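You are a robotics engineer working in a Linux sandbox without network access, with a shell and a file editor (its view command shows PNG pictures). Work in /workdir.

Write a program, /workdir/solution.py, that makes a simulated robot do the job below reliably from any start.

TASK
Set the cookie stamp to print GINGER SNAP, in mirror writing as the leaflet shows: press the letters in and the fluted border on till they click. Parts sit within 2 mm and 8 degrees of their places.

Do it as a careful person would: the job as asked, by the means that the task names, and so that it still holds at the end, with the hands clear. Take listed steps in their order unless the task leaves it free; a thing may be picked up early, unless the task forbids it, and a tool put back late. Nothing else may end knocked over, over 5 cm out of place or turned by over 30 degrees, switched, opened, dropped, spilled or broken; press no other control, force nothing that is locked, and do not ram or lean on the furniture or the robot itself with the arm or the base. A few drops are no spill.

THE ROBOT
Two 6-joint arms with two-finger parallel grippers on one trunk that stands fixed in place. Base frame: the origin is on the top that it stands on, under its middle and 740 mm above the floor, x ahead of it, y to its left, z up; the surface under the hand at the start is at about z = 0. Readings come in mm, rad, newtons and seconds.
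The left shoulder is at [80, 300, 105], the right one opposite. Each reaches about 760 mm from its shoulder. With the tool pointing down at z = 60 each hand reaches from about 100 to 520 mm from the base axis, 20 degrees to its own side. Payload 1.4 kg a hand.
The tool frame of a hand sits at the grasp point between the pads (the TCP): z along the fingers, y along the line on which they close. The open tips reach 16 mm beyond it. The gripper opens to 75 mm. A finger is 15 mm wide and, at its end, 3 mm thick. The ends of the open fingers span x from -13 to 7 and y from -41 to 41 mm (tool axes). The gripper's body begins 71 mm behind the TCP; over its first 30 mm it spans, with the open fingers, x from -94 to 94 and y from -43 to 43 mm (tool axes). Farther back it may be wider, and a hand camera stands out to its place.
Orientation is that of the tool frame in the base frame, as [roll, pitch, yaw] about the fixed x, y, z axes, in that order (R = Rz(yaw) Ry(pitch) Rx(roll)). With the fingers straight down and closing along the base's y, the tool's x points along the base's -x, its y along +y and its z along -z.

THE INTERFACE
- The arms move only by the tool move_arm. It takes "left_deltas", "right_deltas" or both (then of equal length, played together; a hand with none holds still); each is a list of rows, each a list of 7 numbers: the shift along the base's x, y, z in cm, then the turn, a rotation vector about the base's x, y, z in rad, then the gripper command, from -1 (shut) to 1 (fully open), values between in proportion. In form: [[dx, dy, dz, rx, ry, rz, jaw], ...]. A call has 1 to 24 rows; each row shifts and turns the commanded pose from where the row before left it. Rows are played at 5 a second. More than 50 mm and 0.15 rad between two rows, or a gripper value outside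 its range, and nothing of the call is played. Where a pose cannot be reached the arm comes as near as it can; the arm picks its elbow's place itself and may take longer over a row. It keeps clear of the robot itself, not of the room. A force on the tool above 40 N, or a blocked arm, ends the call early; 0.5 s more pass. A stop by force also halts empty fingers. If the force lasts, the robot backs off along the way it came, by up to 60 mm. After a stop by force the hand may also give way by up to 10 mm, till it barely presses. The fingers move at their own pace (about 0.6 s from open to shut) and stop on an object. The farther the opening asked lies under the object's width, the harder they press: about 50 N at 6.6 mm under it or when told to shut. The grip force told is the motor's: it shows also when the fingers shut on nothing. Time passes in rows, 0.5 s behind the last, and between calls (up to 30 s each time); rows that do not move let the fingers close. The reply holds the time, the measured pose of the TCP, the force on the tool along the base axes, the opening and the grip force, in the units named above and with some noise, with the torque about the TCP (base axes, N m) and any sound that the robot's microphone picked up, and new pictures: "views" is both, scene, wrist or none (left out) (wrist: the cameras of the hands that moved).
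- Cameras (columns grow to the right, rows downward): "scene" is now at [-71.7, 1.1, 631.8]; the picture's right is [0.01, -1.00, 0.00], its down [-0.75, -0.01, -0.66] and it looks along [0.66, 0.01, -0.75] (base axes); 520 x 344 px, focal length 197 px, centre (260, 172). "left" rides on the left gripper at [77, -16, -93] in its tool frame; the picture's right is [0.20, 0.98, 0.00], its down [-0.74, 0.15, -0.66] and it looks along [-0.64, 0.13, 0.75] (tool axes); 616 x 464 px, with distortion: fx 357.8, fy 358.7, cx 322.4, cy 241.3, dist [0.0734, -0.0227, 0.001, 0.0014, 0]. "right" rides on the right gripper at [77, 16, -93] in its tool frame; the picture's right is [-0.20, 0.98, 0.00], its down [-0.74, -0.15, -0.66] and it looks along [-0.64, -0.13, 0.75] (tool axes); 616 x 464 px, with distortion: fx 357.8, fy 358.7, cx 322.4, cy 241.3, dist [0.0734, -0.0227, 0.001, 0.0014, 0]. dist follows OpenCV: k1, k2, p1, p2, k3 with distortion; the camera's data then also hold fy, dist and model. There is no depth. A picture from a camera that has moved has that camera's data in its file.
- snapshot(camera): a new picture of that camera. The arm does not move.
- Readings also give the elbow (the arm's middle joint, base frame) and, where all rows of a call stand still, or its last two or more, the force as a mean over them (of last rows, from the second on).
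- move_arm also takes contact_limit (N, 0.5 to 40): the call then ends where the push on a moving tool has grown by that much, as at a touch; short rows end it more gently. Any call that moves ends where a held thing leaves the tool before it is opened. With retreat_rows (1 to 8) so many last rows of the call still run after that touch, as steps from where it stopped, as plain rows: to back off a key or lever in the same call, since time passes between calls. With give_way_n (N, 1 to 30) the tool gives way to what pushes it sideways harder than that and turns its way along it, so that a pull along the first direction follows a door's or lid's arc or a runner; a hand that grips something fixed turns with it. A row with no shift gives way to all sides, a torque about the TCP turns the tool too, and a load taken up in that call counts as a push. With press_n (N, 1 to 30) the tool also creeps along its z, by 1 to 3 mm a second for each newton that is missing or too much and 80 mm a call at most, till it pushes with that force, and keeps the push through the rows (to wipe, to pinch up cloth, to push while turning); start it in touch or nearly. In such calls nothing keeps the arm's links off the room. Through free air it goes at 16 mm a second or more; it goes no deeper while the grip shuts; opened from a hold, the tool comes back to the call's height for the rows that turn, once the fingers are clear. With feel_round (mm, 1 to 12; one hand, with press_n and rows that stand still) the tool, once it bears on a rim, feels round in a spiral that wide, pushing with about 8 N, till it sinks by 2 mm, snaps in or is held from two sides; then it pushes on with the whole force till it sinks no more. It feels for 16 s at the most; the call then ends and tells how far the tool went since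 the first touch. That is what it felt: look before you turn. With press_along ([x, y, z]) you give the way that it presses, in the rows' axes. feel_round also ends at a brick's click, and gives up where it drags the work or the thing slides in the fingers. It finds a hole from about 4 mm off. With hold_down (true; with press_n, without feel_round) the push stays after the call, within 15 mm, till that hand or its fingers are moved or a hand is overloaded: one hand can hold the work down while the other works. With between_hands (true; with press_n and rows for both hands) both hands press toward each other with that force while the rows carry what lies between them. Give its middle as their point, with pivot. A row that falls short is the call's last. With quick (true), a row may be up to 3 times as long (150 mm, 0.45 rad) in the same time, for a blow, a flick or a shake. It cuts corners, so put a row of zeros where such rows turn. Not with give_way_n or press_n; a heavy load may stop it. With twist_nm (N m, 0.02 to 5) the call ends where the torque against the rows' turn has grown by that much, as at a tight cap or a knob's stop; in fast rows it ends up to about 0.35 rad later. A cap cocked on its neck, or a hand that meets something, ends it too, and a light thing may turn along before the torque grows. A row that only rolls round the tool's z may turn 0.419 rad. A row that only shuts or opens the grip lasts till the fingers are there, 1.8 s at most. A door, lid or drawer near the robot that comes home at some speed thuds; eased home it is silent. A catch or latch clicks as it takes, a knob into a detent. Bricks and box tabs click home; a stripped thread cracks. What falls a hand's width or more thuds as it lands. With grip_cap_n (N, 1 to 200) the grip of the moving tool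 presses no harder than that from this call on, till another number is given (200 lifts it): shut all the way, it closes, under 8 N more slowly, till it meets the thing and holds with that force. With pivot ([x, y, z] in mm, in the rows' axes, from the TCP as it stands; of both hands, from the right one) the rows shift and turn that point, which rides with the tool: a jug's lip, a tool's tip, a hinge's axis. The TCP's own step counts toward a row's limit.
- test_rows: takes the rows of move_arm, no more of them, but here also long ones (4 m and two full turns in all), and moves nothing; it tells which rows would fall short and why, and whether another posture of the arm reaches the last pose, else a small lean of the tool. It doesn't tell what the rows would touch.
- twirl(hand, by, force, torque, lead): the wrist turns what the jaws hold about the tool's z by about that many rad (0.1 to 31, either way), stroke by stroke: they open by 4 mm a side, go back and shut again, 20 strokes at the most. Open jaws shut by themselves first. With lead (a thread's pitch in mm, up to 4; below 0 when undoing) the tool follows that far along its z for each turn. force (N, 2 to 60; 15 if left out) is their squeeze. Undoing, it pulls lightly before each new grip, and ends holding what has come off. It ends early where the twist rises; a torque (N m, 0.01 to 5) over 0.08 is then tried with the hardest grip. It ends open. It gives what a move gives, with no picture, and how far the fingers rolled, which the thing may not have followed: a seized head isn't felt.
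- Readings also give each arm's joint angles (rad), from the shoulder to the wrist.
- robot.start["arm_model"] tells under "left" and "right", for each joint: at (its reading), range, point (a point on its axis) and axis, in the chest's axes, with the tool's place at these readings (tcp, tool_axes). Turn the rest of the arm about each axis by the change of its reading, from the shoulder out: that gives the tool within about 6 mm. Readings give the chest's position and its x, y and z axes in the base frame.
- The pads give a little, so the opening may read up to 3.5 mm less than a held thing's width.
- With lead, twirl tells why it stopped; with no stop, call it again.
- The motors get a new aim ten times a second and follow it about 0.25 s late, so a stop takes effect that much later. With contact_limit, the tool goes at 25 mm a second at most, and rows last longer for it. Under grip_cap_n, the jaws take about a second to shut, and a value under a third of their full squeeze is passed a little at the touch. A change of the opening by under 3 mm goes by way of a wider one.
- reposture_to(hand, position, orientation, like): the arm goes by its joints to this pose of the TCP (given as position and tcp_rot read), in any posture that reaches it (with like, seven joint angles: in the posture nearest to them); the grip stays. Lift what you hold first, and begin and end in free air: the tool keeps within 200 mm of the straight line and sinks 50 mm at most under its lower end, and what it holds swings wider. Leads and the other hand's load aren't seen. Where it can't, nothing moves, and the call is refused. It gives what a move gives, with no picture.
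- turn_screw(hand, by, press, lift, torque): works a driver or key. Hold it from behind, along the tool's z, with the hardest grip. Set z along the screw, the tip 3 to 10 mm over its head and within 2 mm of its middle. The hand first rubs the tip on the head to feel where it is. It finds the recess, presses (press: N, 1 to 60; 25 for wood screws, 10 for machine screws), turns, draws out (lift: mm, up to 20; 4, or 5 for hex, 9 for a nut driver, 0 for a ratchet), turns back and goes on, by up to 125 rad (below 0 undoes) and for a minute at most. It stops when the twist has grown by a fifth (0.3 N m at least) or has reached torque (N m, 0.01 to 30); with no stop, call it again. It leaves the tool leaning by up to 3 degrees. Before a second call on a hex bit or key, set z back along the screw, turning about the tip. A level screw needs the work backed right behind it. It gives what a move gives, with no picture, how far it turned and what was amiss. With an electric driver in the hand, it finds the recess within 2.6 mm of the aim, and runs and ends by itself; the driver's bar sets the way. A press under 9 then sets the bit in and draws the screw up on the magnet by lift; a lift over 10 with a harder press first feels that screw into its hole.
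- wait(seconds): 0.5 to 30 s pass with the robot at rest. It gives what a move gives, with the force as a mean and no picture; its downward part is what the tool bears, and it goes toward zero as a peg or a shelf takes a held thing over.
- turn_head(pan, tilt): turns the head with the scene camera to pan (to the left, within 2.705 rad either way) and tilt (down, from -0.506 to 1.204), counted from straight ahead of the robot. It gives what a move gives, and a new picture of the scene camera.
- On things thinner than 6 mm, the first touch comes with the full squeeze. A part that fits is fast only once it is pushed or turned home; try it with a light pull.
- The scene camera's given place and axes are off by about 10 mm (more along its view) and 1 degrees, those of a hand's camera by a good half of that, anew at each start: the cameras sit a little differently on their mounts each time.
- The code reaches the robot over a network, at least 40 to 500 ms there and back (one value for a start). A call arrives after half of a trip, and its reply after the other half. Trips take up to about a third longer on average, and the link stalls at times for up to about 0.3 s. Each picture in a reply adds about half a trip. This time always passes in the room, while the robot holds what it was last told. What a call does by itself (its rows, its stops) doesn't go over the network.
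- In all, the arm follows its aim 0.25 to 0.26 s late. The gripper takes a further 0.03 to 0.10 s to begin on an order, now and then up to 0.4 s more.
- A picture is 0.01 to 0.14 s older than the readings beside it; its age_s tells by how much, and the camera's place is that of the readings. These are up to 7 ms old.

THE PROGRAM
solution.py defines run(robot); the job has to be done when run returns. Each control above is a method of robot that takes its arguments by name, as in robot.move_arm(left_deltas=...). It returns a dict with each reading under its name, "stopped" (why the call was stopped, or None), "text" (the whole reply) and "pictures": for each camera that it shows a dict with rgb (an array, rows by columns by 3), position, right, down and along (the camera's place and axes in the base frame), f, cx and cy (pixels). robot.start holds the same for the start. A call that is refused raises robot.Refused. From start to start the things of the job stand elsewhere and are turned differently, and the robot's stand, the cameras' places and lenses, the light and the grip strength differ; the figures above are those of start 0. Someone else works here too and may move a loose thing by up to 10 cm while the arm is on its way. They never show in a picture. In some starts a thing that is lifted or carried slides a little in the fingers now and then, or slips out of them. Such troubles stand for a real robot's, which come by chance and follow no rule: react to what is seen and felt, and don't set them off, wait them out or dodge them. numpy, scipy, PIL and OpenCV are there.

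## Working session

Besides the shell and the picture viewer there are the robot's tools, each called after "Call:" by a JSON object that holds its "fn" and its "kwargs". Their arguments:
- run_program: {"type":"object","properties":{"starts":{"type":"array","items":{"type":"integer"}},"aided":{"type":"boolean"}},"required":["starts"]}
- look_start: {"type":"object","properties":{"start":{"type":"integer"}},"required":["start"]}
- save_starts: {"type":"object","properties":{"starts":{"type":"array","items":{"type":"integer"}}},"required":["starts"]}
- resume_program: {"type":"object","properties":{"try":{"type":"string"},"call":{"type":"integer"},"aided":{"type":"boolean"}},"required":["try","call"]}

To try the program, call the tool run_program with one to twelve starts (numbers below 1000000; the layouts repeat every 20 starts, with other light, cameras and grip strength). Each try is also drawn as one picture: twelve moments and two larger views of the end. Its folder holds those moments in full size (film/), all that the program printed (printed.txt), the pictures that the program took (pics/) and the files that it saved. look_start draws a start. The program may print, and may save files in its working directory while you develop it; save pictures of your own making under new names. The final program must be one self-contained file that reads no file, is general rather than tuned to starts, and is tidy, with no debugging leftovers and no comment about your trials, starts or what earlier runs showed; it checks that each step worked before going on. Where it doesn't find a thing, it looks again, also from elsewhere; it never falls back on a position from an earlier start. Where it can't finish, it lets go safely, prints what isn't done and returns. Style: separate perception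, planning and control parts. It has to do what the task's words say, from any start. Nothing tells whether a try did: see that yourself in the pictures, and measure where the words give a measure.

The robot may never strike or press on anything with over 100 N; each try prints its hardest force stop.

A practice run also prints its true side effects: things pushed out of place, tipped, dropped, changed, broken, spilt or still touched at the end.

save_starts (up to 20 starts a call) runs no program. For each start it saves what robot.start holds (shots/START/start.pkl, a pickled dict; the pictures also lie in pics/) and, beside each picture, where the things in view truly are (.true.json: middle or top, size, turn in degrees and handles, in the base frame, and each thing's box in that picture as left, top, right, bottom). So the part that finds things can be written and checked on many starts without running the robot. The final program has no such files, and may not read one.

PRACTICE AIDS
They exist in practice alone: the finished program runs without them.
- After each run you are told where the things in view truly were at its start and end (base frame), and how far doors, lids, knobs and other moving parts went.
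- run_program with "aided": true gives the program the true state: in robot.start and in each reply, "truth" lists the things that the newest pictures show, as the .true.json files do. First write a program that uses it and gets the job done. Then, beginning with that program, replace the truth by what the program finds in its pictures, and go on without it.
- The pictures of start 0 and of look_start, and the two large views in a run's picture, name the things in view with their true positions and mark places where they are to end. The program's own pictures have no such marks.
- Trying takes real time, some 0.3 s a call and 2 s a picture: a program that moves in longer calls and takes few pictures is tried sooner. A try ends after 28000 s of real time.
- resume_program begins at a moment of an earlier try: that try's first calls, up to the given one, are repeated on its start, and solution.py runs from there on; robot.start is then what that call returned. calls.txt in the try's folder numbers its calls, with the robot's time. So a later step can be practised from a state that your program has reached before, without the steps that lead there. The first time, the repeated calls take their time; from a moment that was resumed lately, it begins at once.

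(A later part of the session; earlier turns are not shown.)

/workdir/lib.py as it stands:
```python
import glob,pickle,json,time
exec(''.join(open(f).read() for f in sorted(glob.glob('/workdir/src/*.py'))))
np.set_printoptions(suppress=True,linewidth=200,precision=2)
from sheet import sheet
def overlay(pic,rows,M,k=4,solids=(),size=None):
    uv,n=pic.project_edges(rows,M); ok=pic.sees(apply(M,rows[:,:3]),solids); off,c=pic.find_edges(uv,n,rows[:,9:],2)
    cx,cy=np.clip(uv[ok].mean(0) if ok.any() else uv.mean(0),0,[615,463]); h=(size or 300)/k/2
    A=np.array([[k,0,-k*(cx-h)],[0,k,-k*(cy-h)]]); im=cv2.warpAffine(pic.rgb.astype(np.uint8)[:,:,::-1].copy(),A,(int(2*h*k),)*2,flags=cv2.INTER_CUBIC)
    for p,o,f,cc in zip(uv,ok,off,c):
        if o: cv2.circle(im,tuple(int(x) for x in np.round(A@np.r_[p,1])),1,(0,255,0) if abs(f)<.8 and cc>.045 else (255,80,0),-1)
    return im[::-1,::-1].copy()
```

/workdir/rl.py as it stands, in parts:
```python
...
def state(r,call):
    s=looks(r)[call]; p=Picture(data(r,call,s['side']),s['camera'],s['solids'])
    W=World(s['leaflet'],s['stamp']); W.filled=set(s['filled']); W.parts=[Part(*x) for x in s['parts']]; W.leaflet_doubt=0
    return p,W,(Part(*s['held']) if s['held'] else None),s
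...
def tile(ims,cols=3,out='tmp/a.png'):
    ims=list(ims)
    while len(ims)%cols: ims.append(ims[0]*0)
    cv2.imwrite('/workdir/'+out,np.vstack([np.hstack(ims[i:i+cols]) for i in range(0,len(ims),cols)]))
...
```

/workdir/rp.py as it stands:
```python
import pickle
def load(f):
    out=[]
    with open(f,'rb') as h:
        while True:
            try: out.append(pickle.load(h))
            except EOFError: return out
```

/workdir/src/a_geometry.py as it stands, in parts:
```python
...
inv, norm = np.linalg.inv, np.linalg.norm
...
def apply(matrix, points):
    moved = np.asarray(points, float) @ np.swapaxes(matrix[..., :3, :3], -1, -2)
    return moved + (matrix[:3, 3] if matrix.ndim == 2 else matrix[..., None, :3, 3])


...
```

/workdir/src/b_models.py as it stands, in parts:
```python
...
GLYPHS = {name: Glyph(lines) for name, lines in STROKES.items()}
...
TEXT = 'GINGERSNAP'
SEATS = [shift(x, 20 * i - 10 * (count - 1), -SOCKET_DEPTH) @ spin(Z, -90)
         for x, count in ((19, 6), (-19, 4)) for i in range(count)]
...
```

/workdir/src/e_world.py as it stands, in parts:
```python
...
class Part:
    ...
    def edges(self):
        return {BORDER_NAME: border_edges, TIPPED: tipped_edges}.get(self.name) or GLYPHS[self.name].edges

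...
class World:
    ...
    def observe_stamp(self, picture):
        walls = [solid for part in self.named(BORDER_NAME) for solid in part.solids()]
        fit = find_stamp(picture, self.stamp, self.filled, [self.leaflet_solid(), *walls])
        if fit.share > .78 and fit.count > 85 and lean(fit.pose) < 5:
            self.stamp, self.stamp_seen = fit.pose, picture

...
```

View /workdir/tmp/a.png

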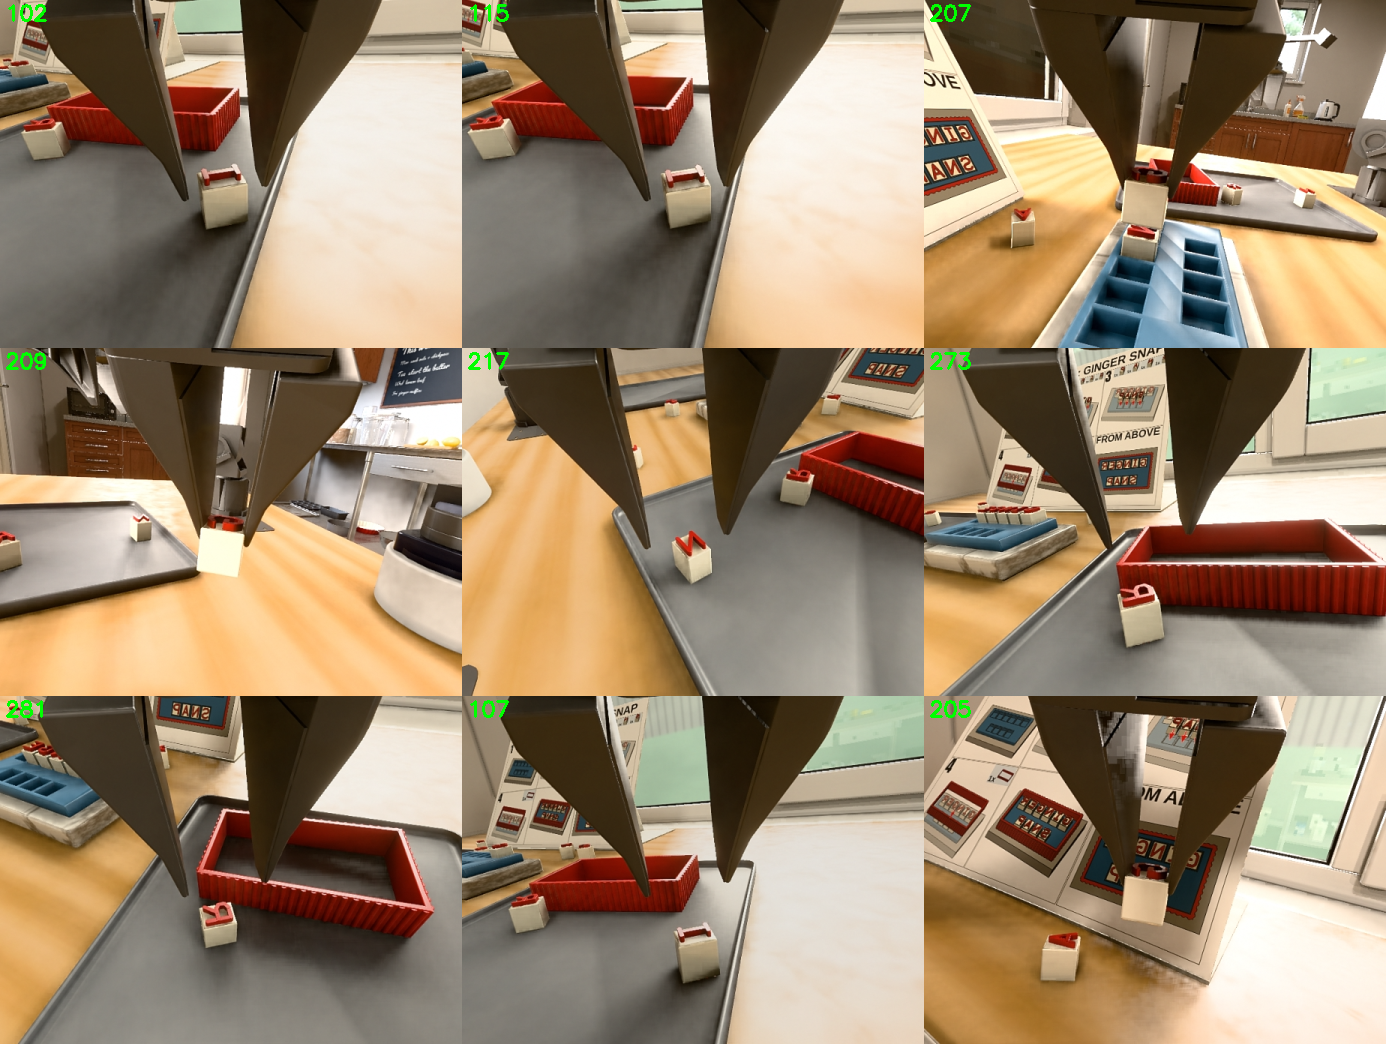

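```bash
cd /workdir && grep -v -e go_to_view runs/014_start0/log.txt | awk '($1>=470 && $1<=535) || ($1>=570 && $1<=600)|| ($1>=636 && $1<=645)' | cut -c1-250 | sed 's/| known [a-zA-Z?]*//; s/; the commanded pose is now the measured one//; s/ bo([-0-9,]*)[!0-9]*//; s/ A([-0-9,]*)[!0-9]*//; s/clock:.*//' | grep -v -e find_tipped -e let_go
```

```text
 472   759      settle (362.9,90.3,53.1 tilt12) err [0.2 0.2 0.6] n 3 True
 473   759      find_stamp  -> Fit 0.97 265 (381.5,84.9,34.3 h-0 l0)
 473   759      SEE#473 st(381.5,84.9,34.3 h-0 l0)   | held A(364.1,92.4,41.0 h-91 l3) True grip[  -1.3   -0.2  -25.9   13.9    0.4 -179.5] 0.6s
 479   765      settle (362.3,91.6,50.8 tilt9) err [1.1 0.  0.3] n 6 True
 480   765      find_stamp  -> Fit 0.97 256 (382.0,85.7,35.0 h-0 l0)
 480   765      SEE#480 st(382.0,85.7,35.0 h-0 l0)   | held A(363.9,99.1,37.0 h-91 l6) True grip[ -2.5   0.1 -28.7 -22.7  -0.  178.4] 0.6s
 481   784      ** move_arm ['stopped in row 2 (left hand): it sank and bears again, or is held from two sides'] ([374.1, 89.9, 65.9], [-0.6, 1.4, 2.9], 18.9) 
 482   784      find_stamp  -> Fit 0.97 260 (382.3,86.5,34.5 h-0 l0)
 482   784      SEE#482 st(382.3,86.5,34.5 h-0 l0)   | held A(363.4,99.8,29.3 h-92 l8) True grip[ -2.7   0.1 -30.7 -31.5   0.6 176.9] 0.5s
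 482   784      offset  -> [3.30 6.22]
 482   784      TROUBLE it does not go in
 483   787    choose_put  -> Put 5.8 False (-19.0,10.0,-10.0 h-90 l0)
 483   787    insert (-19.0,10.0,-10.0 h-90 l0)
 485   788      find_stamp  -> Fit 0.96 315 (383.0,86.5,35.6 h-0 l0)
 485   788      SEE#485 st(383.0,86.5,35.6 h-0 l0)   | held A(363.4,97.6,68.7 h-89 l4) True grip[ -2.7   0.1 -29.1 -22.6   0.2 178.3] 0.6s
 487   790      settle (364.1,90.4,72.0 tilt15) err [0.6 0.4 0.4] n 2 True
 488   790      find_stamp  -> Fit 0.99 292 (381.9,85.3,34.5 h-0 l0)
 488   790      SEE#488 st(381.9,85.3,34.5 h-0 l0)   | held A(366.1,96.4,56.8 h-90 l1) True grip[ -2.4   0.1 -28.6 -22.9   0.5 178.3] 0.5s
 490   793      settle (363.1,89.4,70.5 tilt15) err [0.6 2.3 0.4] n 2 True
 491   793      find_stamp  -> Fit 0.98 294 (382.3,85.2,35.0 h-0 l0)
 491   793      SEE#491 st(382.3,85.2,35.0 h-0 l0)   | held A(364.4,95.4,53.2 h-90 l1) True grip[ -2.5   0.1 -28.8 -22.9   0.3 178.3] 0.6s
 493   796      settle (363.5,89.3,54.7 tilt15) err [0.2 0.9 0.1] n 2 True
 494   796      find_stamp  -> Fit 0.98 275 (382.6,85.9,34.9 h-0 l0)
 494   796      SEE#494 st(382.6,85.9,34.9 h-0 l0)   | held A(364.9,93.4,40.8 h-90 l2) True grip[  -1.8    0.   -27.2   20.7   -0.3 -178.6] 0.5s
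 499   800      settle (363.7,91.0,53.0 tilt13) err [0.8 0.4 0.3] n 5 True
 500   800      find_stamp  -> Fit 0.97 264 (382.0,85.3,34.9 h-0 l0)
 500   800      SEE#500 st(382.0,85.3,34.9 h-0 l0)   | held A(364.6,92.5,41.5 h-90 l5) True grip[  -1.1   -0.3  -25.4   12.    -0.6 -179.2] 0.5s
 506   806      settle (362.8,92.5,50.9 tilt8) err [0.7 0.3 0.4] n 6 True
 507   806      find_stamp  -> Fit 0.98 252 (381.8,85.4,34.9 h-0 l0)
 507   806      SEE#507 st(381.8,85.4,34.9 h-0 l0)   | held A(363.1,99.6,36.8 h-91 l7) True grip[ -2.3   0.  -28.3 -22.9   0.3 178.5] 0.5s
 508   825      ** move_arm [] ([374.5, 91.8, 65.7], [0.1, -4.4, -0.3], 18.9) 
 509   825      find_stamp  -> Fit 0.96 257 (382.5,88.7,33.7 h-0 l0)
 509   825      SEE#509 st(382.5,88.7,33.7 h-0 l0)   | held A(363.8,95.5,32.5 h-91 l3) True grip[ -1.9  -0.2 -26.7 -13.   -0.9 179.5] 0.5s
 509   825      offset  -> [3.24 9.47]
 509   825      TROUBLE it does not go in
 510   827    choose_put  -> Put 8.9 False (-19.0,10.0,-10.0 h-90 l0)
 510   827    insert (-19.0,10.0,-10.0 h-90 l0)
 512   828      find_stamp  -> Fit 0.99 281 (381.6,85.5,34.3 h-0 l0)
 512   828      SEE#512 st(381.6,85.5,34.3 h-0 l0)   | held A(364.6,102.7,68.5 h-91 l6) True grip[ -2.8   0.2 -29.3 -22.4  -0.4 178.2] 0.5s
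 517   833      settle (362.7,89.4,71.0 tilt14) err [0.3 1.4 0.3] n 5 True
 518   833      find_stamp  -> Fit 0.97 298 (382.4,86.7,34.3 h-0 l0)
 518   833      SEE#518 st(382.4,86.7,34.3 h-0 l0)   | held A(363.0,95.1,56.7 h-91 l1) True grip[ -2.6   0.2 -29.  -22.8  -0.5 178.2] 0.5s
 521   837      settle (363.5,90.7,54.2 tilt15) err [0.7 1.2 0.3] n 3 True
 522   837      find_stamp  -> Fit 0.99 270 (382.6,86.0,35.0 h-0 l0)
 522   837      SEE#522 st(382.6,86.0,35.0 h-0 l0)   | held A(365.6,93.5,41.0 h-90 l3) True grip[  -1.2   -0.1  -25.8   17.1   -0.4 -179.1] 0.5s
 528   842      settle (363.5,92.3,51.5 tilt11) err [1.5 0.1 0.3] n 6 True
 529   842      find_stamp  -> Fit 0.97 263 (382.3,85.8,34.7 h-0 l0)
 529   842      SEE#529 st(382.3,85.8,34.7 h-0 l0)   | held A(366.2,98.2,36.8 h-90 l3) True grip[ -2.8   0.1 -29.3 -22.6   0.4 178.4] 0.5s
 534   847      settle (363.5,89.6,55.0 tilt15) err [0.4 0.4 0.1] n 5 True
 535   847      find_stamp  -> Fit 0.98 277 (382.4,86.1,34.6 h-0 l0)
 535   847      SEE#535 st(382.4,86.1,34.6 h-0 l0)   | held A(364.7,93.4,41.2 h-90 l3) True grip[ -2.3  -0.  -28.  -18.5  -0.3 179. ] 0.5s
 570   898      settle (362.1,115.4,53.8 tilt16) err [0.2 1.5 0.1] n 3 True
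 571   898      find_stamp  -> Fit 0.92 166 (381.5,88.4,35.0 h-0 l1)
 571   898      SEE#571 st(381.5,88.4,35.0 h-0 l1)   | held P(363.1,119.8,37.3 h-90 l2) True grip[ -0.    0.  -28.2   0.2 -14.5  -0.2] 0.6s
 573   900      settle (362.6,115.0,53.8 tilt15) err [0.9 0.4 0.4] n 2 True
 574   900      find_stamp  -> Fit 0.93 166 (381.5,89.2,34.1 h-0 l0)
 574   900      SEE#574 st(381.5,89.2,34.1 h-0 l0)   | held P(362.1,119.5,37.9 h-90 l1) True grip[  1.1  -0.3 -29.2  -0.2 -15.5  -0.7] 0.6s
 575   919      ** move_arm [] ([373.8, 114.6, 66.8], [-0.1, -0.9, 3.3], 18.7) 
 576   919      find_stamp  -> Fit 0.86 149 (380.4,90.1,33.2 h-0 l0)
 576   919      SEE#576 st(380.4,90.1,33.2 h-0 l0)   | held P(360.5,120.6,32.4 h-91 l3) True grip[ -0.2   0.  -28.1   0.3 -13.6  -0.6] 0.6s
 576   919      offset  -> [1.12 9.80]
 576   919      TROUBLE it does not go in
 577   921    choose_put  -> Put 2.1 False (-19.0,30.0,-10.0 h-90 l0)
 577   921    insert (-19.0,30.0,-10.0 h-90 l0)
 579   922      find_stamp  -> Fit 0.94 179 (380.6,87.9,34.3 h-0 l0)
 579   922      SEE#579 st(380.6,87.9,34.3 h-0 l0)   | held P(362.5,120.4,68.1 h-89 l1) True grip[  1.1  -0.2 -29.2   0.7 -15.2   0.8] 0.6s
 581   925      settle (361.5,115.5,70.8 tilt15) err [1.2 0.6 0.2] n 2 True
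 582   925      find_stamp  -> Fit 0.95 182 (382.0,89.1,34.2 h-0 l1)
 582   925      SEE#582 st(382.0,89.1,34.2 h-0 l1)   | held P(363.1,118.2,54.6 h-91 l1) True grip[  0.4  -0.2 -28.6  -0.2 -15.3   0.1] 0.6s
 587   930      settle (363.0,115.9,53.5 tilt16) err [0.6 0.9 0.2] n 5 True
 588   930      find_stamp  -> Fit 0.92 170 (381.4,88.9,34.3 h-0 l0)
 588   930      SEE#588 st(381.4,88.9,34.3 h-0 l0)   | held P(363.2,119.8,38.2 h-91 l0) True grip[  1.1  -0.2 -29.1  -0.2 -15.6  -0.6] 0.6s
 589   944      ** move_arm ['stopped in row 2 (left hand): it sank and bears again, or is held from two sides', 'snap'] ([374.7, 112.3, 58.9], [0.5, -0.2, 2.1], 18.7) 
 591   946    <- insert [P(361.7,116.4,23.6 h-91 l3) True]
 592   946    find_stamp  -> Fit 0.95 249 (381.1,88.2,35.0 h-0 l0)
 592   946    SEE#592 st(381.1,88.2,35.0 h-0 l0)   0.7s
 592   946    secure_letter 9
 592   946      check_socket 9 -> 0.42
 592   946    <- secure_letter True
 592   946  <- install True
 592   946  view_stamp 
 594   950    find_stamp  -> Fit 0.98 319 (381.0,87.6,34.0 h-0 l0)
 594   950    SEE#594 st(381.0,87.6,34.0 h-0 l0)    0.5s
 594   950  secure_letter 0
 594   950    check_socket 0 -> 0.13
 594   950  <- secure_letter True
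 594   950  secure_letter 1
 594   950    check_socket 1 -> -0.06
 594   950  <- secure_letter True
 594   950  secure_letter 2
 594   950    check_socket 2 -> None
 594   950    view_stamp 
 596   953      find_stamp  -> Fit 0.86 295 (381.6,86.8,35.1 h-0 l0)
 596   953      SEE#596 st(381.6,86.8,35.1 h-0 l0)    0.7s
 596   953    check_socket 2 -> inf
 596   953    view_stamp 
 598   955      find_stamp  -> Fit 0.86 297 (380.9,88.0,34.6 h-0 l0)
 598   955      SEE#598 st(380.9,88.0,34.6 h-0 l0)   0.4s
 598   955    check_socket 2 -> inf
 598   955    view_stamp 
 600   957      find_stamp  -> Fit 0.81 239 (380.1,86.6,33.8 h-0 l0)
 600   957      SEE#600 st(380.1,86.6,33.8 h-0 l0)!!15    0.5s
 600   957    check_socket 2 -> inf
 600   957    view_stamp 
 639  1007      settle (401.1,79.6,53.3 tilt5) err [0.1 1.4 0.1] n 4 True
 640  1007      find_stamp  -> Fit 0.93 250 (381.7,88.5,34.6 h-0 l0)
 640  1007      SEE#640 st(381.7,88.5,34.6 h-0 l0)  | held N(400.6,97.3,39.6 h92 l46) True grip[  -7.6   -0.5  -29.1  -77.1    1.2 -161.7] 0.6s
 641  1010      ** move_arm ['pop'] ([412.4, 87.8, 73.0], [2.5, -0.2, 0.6], 19.3) 
 642  1011      settle (401.2,75.2,59.4 tilt51) err [0.4 1.  0.1] n 2 True
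 643  1011      find_stamp  -> Fit 0.46 93 (383.3,88.5,34.0 h0 l1)
 643  1011      SEE#643 nostamp   | held N(401.2,78.8,39.4 h90 l0) False grip[  -7.6   -0.5  -29.1  -77.1    1.2 -161.7] 0.6s
 643  1011      TROUBLE the stamp is hidden
 644  1013    choose_put  -> Put 15.8 (190.0,0.0,2.5 h30 l18) False
 644  1013    put_down (190.0,0.0,2.5 h30 l18)
```

```bash
cd /workdir && cat > v1.py <<'EOF'
from rl import *
ims=[]
for c in (473,480,574,576,588,571,207,209):
    p,W,h,s=state('014',c); a=overlay(p,h.edges(apply(inv(h.pose),p.eye)),h.pose,k=3,size=390); cv2.putText(a,str(c),(5,20),0,.7,(0,255,0),2); ims.append(a)
for c,n in ((596,2),(598,2),(600,2),(602,2)):
    p,W,h,s=state('014',c); W.observe_stamp(p); M=W.stamp@SEATS[n]; a=overlay(p,GLYPHS[TEXT[n]].edges(apply(inv(M),p.eye))[:1],M,k=3,size=390); cv2.putText(a,str(c),(5,20),0,.7,(0,255,0),2); ims.append(a)
tile(ims,4)
EOF
python v1.py
```

```text
(no output)
```

View /workdir/tmp/a.png

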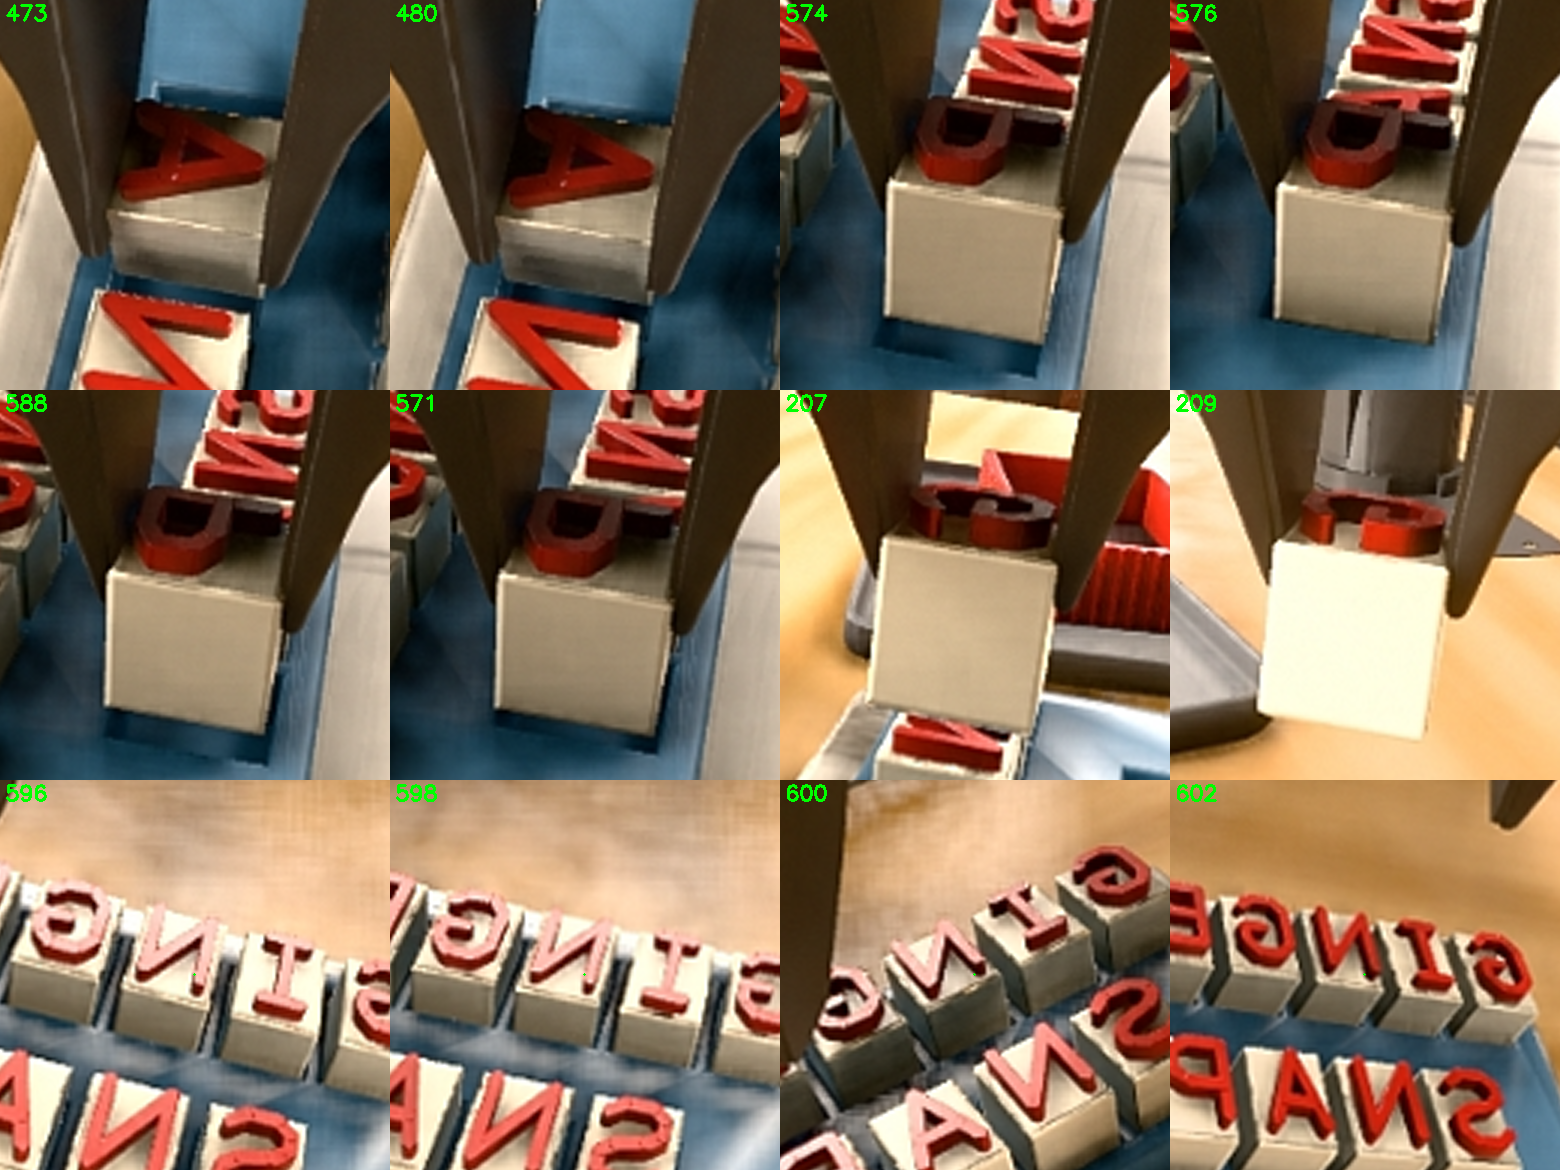

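```bash
cd /workdir && grep -v -e go_to_view runs/014_start0/log.txt | awk '($1>=1024)' | cut -c1-220 | sed 's/| known [a-zA-Z?]*//; s/; the commanded pose.*\] (/ (/; s/clock:.*//; s/  */ /g' | grep -v -e find_tipped -e let_go -e choose_ | awk '$1<1052 || ($1>1098 && $1<1112) || ($1>1135 && $1<1215) || $1>1240' | cut -c1-180
```

```text
1024 1508 find_stamp -> Fit 0.95 328 (381.8,85.6,34.5 h-0 l1)
1024 1508 SEE#1024 st(381.8,85.6,34.5 h-0 l1) bo(390,-191)!!20 0.4s
1024 1508 check_socket 8 -> -0.09
1024 1508 <- secure_letter True
1024 1508 secure_letter 9
1024 1508 check_socket 9 -> None
1024 1508 view_stamp 
1026 1510 find_stamp -> Fit 0.97 302 (381.0,88.1,34.6 h-0 l0)
1026 1510 SEE#1026 st(381.0,88.1,34.6 h-0 l0) 0.4s
1026 1510 check_socket 9 -> -0.11
1026 1510 <- secure_letter True
1026 1510 install border (0.0,0.0,-12.0 h0 l0)
1026 1510 pick_up Pick 2.2 right border(388.9,-191.1,0.1 h13 l3) (395.2,-259.9,16.5 tilt7)
1029 1518 find_stamp -> Fit 0.00 0 (373.0,80.1,34.0 h-5 l0)
1029 1518 SEE#1029 nostamp bo(388,-169) 0.4s
1029 1518 TROUBLE it lies otherwise than thought
1029 1518 pick_up Pick 2.3 right border(387.8,-168.7,1.5 h15 l0) (395.8,-237.2,18.2 tilt10)
1031 1519 find_stamp -> Fit 0.00 0 (373.0,80.1,34.0 h-5 l0)
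1031 1519 SEE#1031 nostamp bo(389,-173) 1.1s
1033 1523 settle (396.5,-241.4,38.9 tilt10) err [1.7 0.4 0.5] n 2 True
1034 1524 settle (396.5,-241.4,18.9 tilt10) err [1. 1.1 0.5] n 1 True
1035 1524 find_stamp -> Fit 0.00 0 (373.0,80.1,34.0 h-5 l0)
1035 1524 SEE#1035 nostamp bo(389,-173) 0.4s
1038 1528 find_stamp -> Fit 0.00 0 (373.0,80.1,34.0 h-5 l0)
1038 1528 SEE#1038 nostamp | held border(393.0,-174.6,48.7 h14 l2) True grip[ 12.5 -67. -35.3 0.5 -9. 0.6] 0.3s
1038 1528 insert (0.0,0.0,-12.0 h0 l0)
1040 1531 find_stamp -> Fit 0.87 149 (380.4,92.6,34.6 h1 l1)
1040 1531 SEE#1040 st(380.4,92.6,34.6 h1 l1) | held border(379.1,89.4,71.1 h1 l1) True grip[ 12.5 -67.1 -35.3 1. -9.1 1. ] 0.4s
1042 1533 settle (370.9,25.3,75.8 tilt9) err [0.6 2.5 0.4] n 2 True
1043 1533 find_stamp -> Fit 0.86 140 (379.4,93.8,35.1 h1 l1)
1043 1533 SEE#1043 st(379.4,93.8,35.1 h1 l1)!!16 | held border(382.5,92.5,50.5 h0 l1) True grip[ 12.7 -66.9 -35.6 0.6 -8.9 0.7] 0.3s
1048 1538 settle (370.0,26.6,59.6 tilt10) err [0.8 0.3 0.2] n 5 True
1049 1538 find_stamp -> Fit 0.67 122 (377.9,93.9,36.0 h1 l0)
1049 1538 SEE#1049 nostamp | held border(379.5,92.7,36.7 h1 l1) True grip[ 13.2 -66.7 -36.2 0.7 -8.4 0.7] 0.3s
1049 1538 TROUBLE the stamp is hidden
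1050 1540 insert (0.0,0.0,-12.0 h0 l0)
1099 1598 find_stamp -> Fit 0.94 218 (378.1,86.3,34.8 h-0 l1)
1099 1598 SEE#1099 st(378.1,86.3,34.8 h-0 l1)!!18 | held border(380.0,94.6,67.8 h-0 l1) True grip[ 10.4 67.3 -37.4 -0.1 4.1 -0.1] 0.4s
1100 1599 settle (367.3,153.7,77.4 tilt5) err [1.4 0.8 0.1] n 1 True
1101 1599 find_stamp -> Fit 0.93 238 (377.6,86.2,35.0 h-0 l1)
1101 1599 SEE#1101 st(377.6,86.2,35.0 h-0 l1)!!18 | held border(378.4,87.3,54.6 h-0 l1) True grip[ 10.5 67.1 -37.5 -0.2 4.1 -0.1] 0.4s
1104 1603 settle (366.7,153.4,60.9 tilt5) err [0.6 0.9 0.3] n 3 True
1105 1603 find_stamp -> Fit 0.89 210 (378.9,86.8,35.5 h-0 l0)
1105 1603 SEE#1105 st(378.9,86.8,35.5 h-0 l0)!!17 | held border(376.8,85.9,38.2 h-0 l1) True grip[ 10.6 67.1 -37.8 -0.2 4.3 -0.1] 0.5s
1106 1604 settle (367.6,154.1,61.6 tilt4) err [0.8 0.6 0.4] n 1 True
1107 1604 find_stamp -> Fit 0.89 212 (379.9,88.1,35.5 h-0 l0)
1107 1604 SEE#1107 st(379.9,88.1,35.5 h-0 l0)!!15 | held border(377.9,87.1,38.1 h-0 l0) True grip[ 10.6 67.1 -37.7 -0.2 4.3 -0.1] 0.4s
1109 1607 settle (368.3,155.3,61.5 tilt4) err [0.8 0.5 0.4] n 2 True
1110 1607 find_stamp -> Fit 0.97 202 (379.9,88.3,35.2 h-0 l0)
1110 1607 SEE#1110 st(379.9,88.3,35.2 h-0 l0)!!15 | held border(375.0,86.1,47.1 h-0 l5) True grip[ 8.2 68.7 -28.1 0.3 -1.1 0.1] 0.4s
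1110 1607 TROUBLE the hand does not come to rest over the seat
1111 1609 insert (0.0,0.0,-12.0 h0 l0)
1137 1632 settle (367.8,154.7,60.9 tilt4) err [0.6 0.5 0.2] n 3 True
1138 1632 find_stamp -> Fit 0.93 193 (378.8,87.7,34.8 h-0 l0)
1138 1632 SEE#1138 st(378.8,87.7,34.8 h-0 l0)!!16 | held border(374.3,86.0,45.7 h0 l5) True grip[ 8.2 68.7 -28.1 0.3 -1. -0. ] 0.5s
1143 1637 settle (371.1,156.4,51.4 tilt1) err [0.6 0.8 0.2] n 5 True
1144 1637 find_stamp -> Fit 0.83 208 (379.0,87.2,34.8 h-0 l0)
1144 1637 SEE#1144 st(379.0,87.2,34.8 h-0 l0)!!16 | held border(384.3,89.3,29.9 h-0 l5) True grip[ 10.5 67.1 -37.7 -0.1 4.3 -0.1] 0.6s
1149 1643 settle (367.8,154.5,61.2 tilt4) err [0.9 0.6 0.2] n 5 True
1150 1643 find_stamp -> Fit 0.90 200 (379.3,87.1,35.3 h-0 l0)
1150 1643 SEE#1150 st(379.3,87.1,35.3 h-0 l0)!!16 | held border(375.0,86.0,41.0 h-0 l6) True grip[ 10.9 67.9 -32.7 -0.1 -1.2 -0. ] 0.6s
1151 1660 ** move_arm ['stopped in row 2 (left hand): it sank and bears again, or is held from two sides ([386.8, 152.0, 53.4], [-2.6, 0.5, -0.1], 2.7) 
1152 1660 find_stamp -> Fit 0.81 148 (378.9,87.3,34.3 h-0 l0)
1152 1660 SEE#1152 st(378.9,87.3,34.3 h-0 l0)!!16 | held border(380.0,86.7,19.3 h-1 l4) True grip[ 11.2 67.9 -33.2 -0.7 -0.9 -0.7] 0.7s
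1152 1660 offset -> [1.26 0.94]
1154 1663 <- insert [border(380.0,86.7,19.3 h-1 l4) False]
1154 1663 secure_border border(380.0,86.7,19.3 h-1 l4) False
1154 1663 press [-37.2 0. 16. ]
1156 1664 find_stamp -> Fit 0.80 170 (380.7,88.2,35.4 h0 l0)
1156 1664 SEE#1156 st(380.7,88.2,35.4 h0 l0) bo(380,88) 0.8s
1158 1668 settle (343.5,88.2,66.4 tilt0) err [0.2 0.4 0.4] n 2 True
1159 1670 ** move_arm ["stopped in row 2 (left hand): the force on the tool changed by as much as was asked ([356.1, 82.3, 67.3], [-2
1160 1671 <- press False
1160 1671 press [37.2 0. 16. ]
1162 1672 find_stamp -> Fit 0.90 194 (381.0,88.3,33.9 h-0 l0)
1162 1672 SEE#1162 st(381.0,88.3,33.9 h-0 l0) bo(382,88) 0.6s
1164 1675 settle (418.2,88.2,65.0 tilt10) err [1. 0.2 0.2] n 2 True
1165 1677 ** move_arm ["stopped in row 2 (left hand): the force on the tool changed by as much as was asked ([428.9, 83.1, 69.4], [-1
1166 1678 <- press False
1166 1678 press [ 0. -68.2 16. ]
1168 1679 find_stamp -> Fit 0.87 195 (380.7,88.3,34.4 h-0 l0)
1168 1679 SEE#1168 st(380.7,88.3,34.4 h-0 l0) bo(383,90) 0.5s
1170 1682 settle (380.7,20.2,65.6 tilt10) err [1. 0.6 0.5] n 2 True
1172 1685 <- press False
1172 1685 press [ 0. 68.2 16. ]
1174 1687 find_stamp -> Fit 0.73 175 (380.5,87.5,34.6 h-0 l0)
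1174 1687 SEE#1174 nostamp bo(383,87) 0.6s
1174 1687 view_stamp 
1176 1689 find_stamp -> Fit 0.89 219 (381.4,87.5,34.6 h-0 l1)
1176 1689 SEE#1176 st(381.4,87.5,34.6 h-0 l1) bo(383,87) 0.5s
1178 1693 find_stamp -> Fit 0.98 146 (379.8,88.1,34.0 h-1 l1)
1178 1693 SEE#1178 st(379.8,88.1,34.0 h-1 l1)!!15 bo(380,87)!!15 0.6s
1180 1696 settle (380.6,156.4,64.6 tilt1) err [0.6 1.1 0.3] n 2 True
1181 1698 ** move_arm ["stopped in row 2 (left hand): the force on the tool changed by as much as was asked ([393.4, 152.6, 67.8], [-
1182 1699 <- press False
1182 1699 press [-37.2 0. 16. ]
1184 1702 find_stamp -> Fit 0.77 175 (379.3,85.8,34.1 h-0 l1)
1184 1702 SEE#1184 nostamp bo(381,86)!!15 0.5s
1184 1702 view_stamp 
1186 1705 find_stamp -> Fit 0.59 150 (381.9,86.4,32.4 h-0 l2)
1186 1705 SEE#1186 nostamp bo(384,84) 0.3s
1188 1708 find_stamp -> Fit 0.92 231 (381.5,88.6,33.8 h-0 l0)
1188 1708 SEE#1188 st(381.5,88.6,33.8 h-0 l0) bo(382,87) 0.6s
1190 1712 find_stamp -> Fit 0.61 123 (379.2,86.1,34.6 h0 l1)
1190 1712 SEE#1190 nostamp bo(382,85) 0.4s
1190 1712 view_stamp 
1192 1715 find_stamp -> Fit 0.51 38 (382.2,89.1,38.3 h1 l3)
1192 1715 SEE#1192 nostamp 0.4s
1194 1720 find_stamp -> Fit 1.00 320 (380.1,87.5,35.6 h-0 l1)
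1194 1720 SEE#1194 st(380.1,87.5,35.6 h-0 l1)!!15 bo(381,88) 0.5s
1197 1731 find_stamp -> Fit 0.70 145 (382.4,92.8,34.0 h1 l0)
1197 1731 SEE#1197 nostamp bo(384,91) 0.4s
1197 1731 view_stamp 
1199 1735 find_stamp -> Fit 1.00 335 (380.8,94.0,34.3 h1 l2)
1199 1735 SEE#1199 st(380.8,94.0,34.3 h1 l2) bo(381,94) 0.6s
1199 1735 TROUBLE the place to press is hidden
1199 1735 pick_up Pick 2.2 left border(380.1,93.4,21.9 h1 l3) (371.9,25.4,40.7 tilt7)
1202 1743 find_stamp -> Fit 0.80 199 (380.9,87.3,34.2 h-0 l1)
1202 1743 SEE#1202 st(380.9,87.3,34.2 h-0 l1) bo(383,89) 0.7s
1202 1743 TROUBLE it lies otherwise than thought
1202 1743 pick_up Pick 14.7 left border(382.2,89.4,18.0 h1 l2) (391.3,157.4,36.6 tilt12)
1204 1746 find_stamp -> Fit 0.97 250 (378.1,86.9,34.9 h-0 l0)
1204 1746 SEE#1204 st(378.1,86.9,34.9 h-0 l0)!!17 bo(380,87)!!16 0.8s
1206 1749 settle (390.3,155.5,57.0 tilt8) err [0.2 0.2 0.3] n 2 True
1207 1750 ** move_arm ["stopped in row 2 (left hand): the force on the tool changed by as much as was asked ([405.5, 152.7, 61.9], [-4.
1207 1750 settle (390.3,155.5,37.0 tilt8) err [ 0.8 10.9 0.8] n 1 False
1208 1750 find_stamp -> Fit 0.93 204 (378.2,86.5,34.5 h-0 l0)
1208 1750 SEE#1208 st(378.2,86.5,34.5 h-0 l0)!!17 bo(381,87)!!15 0.7s
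1208 1750 TROUBLE the fingers do not get round it
1209 1752 ** move_arm ['pop'] ([408.5, 151.8, 82.3], [-2.5, 0.8, -0.8], 17.9) 
1209 1752 pick_up Pick 15.9 left border(381.0,87.4,18.5 h-1 l2) (369.8,19.1,34.4 tilt2)
1211 1754 find_stamp -> Fit 0.91 181 (380.4,87.5,34.4 h-0 l0)
1211 1754 SEE#1211 st(380.4,87.5,34.4 h-0 l0) bo(381,88) 0.6s
1213 1757 settle (370.6,19.7,60.3 tilt1) err [0.4 1.1 0.6] n 2 True
1242 1795 find_stamp -> Fit 0.88 190 (381.3,88.2,33.6 h-0 l0)
1242 1795 SEE#1242 st(381.3,88.2,33.6 h-0 l0) bo(382,88) 0.6s
1244 1798 settle (418.4,88.2,64.8 tilt10) err [0.9 0.5 0.4] n 2 True
1246 1800 <- press False
1246 1800 press [ 0. -68.2 16. ]
1248 1802 find_stamp -> Fit 0.88 207 (381.1,87.3,34.3 h-0 l1)
1248 1802 SEE#1248 st(381.1,87.3,34.3 h-0 l1) bo(383,89) 0.4s
1250 1805 settle (380.7,19.2,65.9 tilt10) err [0.4 0.9 0.5] n 2 True
1252 1807 <- press False
1252 1807 press [ 0. 68.2 16. ]
1254 1811 find_stamp -> Fit 0.97 119 (380.4,88.4,34.7 h-0 l1)
1254 1811 SEE#1254 st(380.4,88.4,34.7 h-0 l1) bo(380,88) 0.5s
1256 1813 settle (381.1,156.8,64.9 tilt1) err [0.4 1.5 0.5] n 2 True
1257 1815 ** move_arm ["stopped in row 2 (left hand): the force on the tool changed by as much as was asked ([394.0, 152.1, 67.8], [-
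1258 1816 <- press False
1258 1816 press [-37.2 0. 16. ]
1260 1818 find_stamp -> Fit 0.97 249 (380.6,88.6,33.9 h-0 l0)
1260 1818 SEE#1260 st(380.6,88.6,33.9 h-0 l0) bo(380,89)!!15 0.5s
1263 1821 settle (343.5,88.8,65.1 tilt0) err [0.9 0.7 0.3] n 3 True
1264 1823 ** move_arm ["stopped in row 2 (left hand): the force on the tool changed by as much as was asked ([354.7, 81.9, 68.5], [-1
1265 1824 <- press False
1265 1824 press [37.2 0. 16. ]
1267 1827 find_stamp -> Fit 0.90 201 (381.4,88.2,33.7 h-0 l1)
1267 1827 SEE#1267 st(381.4,88.2,33.7 h-0 l1) bo(382,88) 0.6s
1271 1832 settle (418.4,88.2,65.0 tilt10) err [0.8 0.1 0.4] n 4 True
1273 1835 <- press False
1273 1835 view_stamp 
1275 1838 find_stamp -> Fit 0.88 134 (381.1,86.3,33.8 h-1 l0)
1275 1838 SEE#1275 st(381.1,86.3,33.8 h-1 l0) bo(382,86) 0.5s
1275 1838 <- secure_border True
1275 1838 <- install True
1275 1838 finish 
```

```bash
cd /workdir && python -c "
from rp import *
R=load('runs/014_start0/replies.pkl')
import numpy as np
last=None
for i,(n,k,r) in enumerate(R[1:]):
    if 'press_n' in k:
        h=[x[:-7] for x in k if x.endswith('_deltas')][0]
        print(r['_call'],h,round(r['clock']-last['clock'],1),np.round(np.subtract(r[h+'_position'],last[h+'_position']),1),r.get('heard'),[(a,b) for a,b in r.items() if not a.startswith(('left_','right_','chest','head','text','clock','_call','stopped','heard')) and 'joints allow' not in a])
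    if 'clock' in r: last=r
"
```

```text
90 left 5.7 [ -0.2  -0.5 -14.3] snap [('the left tool went since the first touch', [0.3, -0.4, -8.1])]
162 left 6.0 [ -0.4  -0.3 -14.4] snap [('the left tool went since the first touch', [-0.2, -0.5, -0.8])]
190 left 8.1 [  0.1   0.1 -14.6] snap [('the left tool went since the first touch', [1.2, -1.1, -9.0])]
243 left 8.6 [ -0.5  -0.9 -13.8] snap [('the left tool went since the first touch', [1.6, -1.4, -9.1])]
267 left 5.3 [ -0.9  -0.6 -12.5] snap [('the left tool went since the first touch', [-0.8, -0.4, -8.2])]
331 left 9.1 [ -1.   -1.2 -13.1] snap [('the left tool went since the first touch', [-1.2, -1.1, -9.1])]
351 left 12.4 [ -1.7  -1.5 -14.9] snap [('the left tool went since the first touch', [-1.3, -1.2, -8.8])]
444 left 16.0 [ -2.2  -2.9 -14.1] snap [('the left tool went since the first touch', [0.9, -3.9, -9.5])]
481 left 19.2 [-1.9 -0.4 -5.2] None [('the left tool went since the first touch', [-1.7, -1.2, -2.3])]
508 left 18.4 [-0.5  1.4 -5.2] None [('the left tool went since the first touch', [0.0, -2.2, -1.5])]
536 left 10.5 [ -0.6   0.4 -11. ] None [('the left tool went since the first touch', [1.1, 0.4, -0.7])]
575 left 19.0 [-2.3  2.2 -6.4] None [('the left tool went since the first touch', [0.8, -0.1, -0.8])]
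589 left 13.6 [ -2.   -1.6 -14.6] snap [('the left tool went since the first touch', [0.8, -2.4, -9.8])]
840 right 4.5 [  1.1   1.9 -10.3] snap [('the right tool went since the first touch', [1.0, 1.4, -9.0])]
994 left 6.3 [  1.6  -2.1 -11.6] snap [('the left tool went since the first touch', [1.6, -1.4, -9.2])]
1151 left 16.9 [  4.5   1.1 -21.9] None [('the left tool went since the first touch', [4.5, 1.2, -12.6])]
1232 left 6.4 [  1.6   0.6 -17.8] snap [('the left tool went since the first touch', [0.5, 0.0, -0.6])]
```

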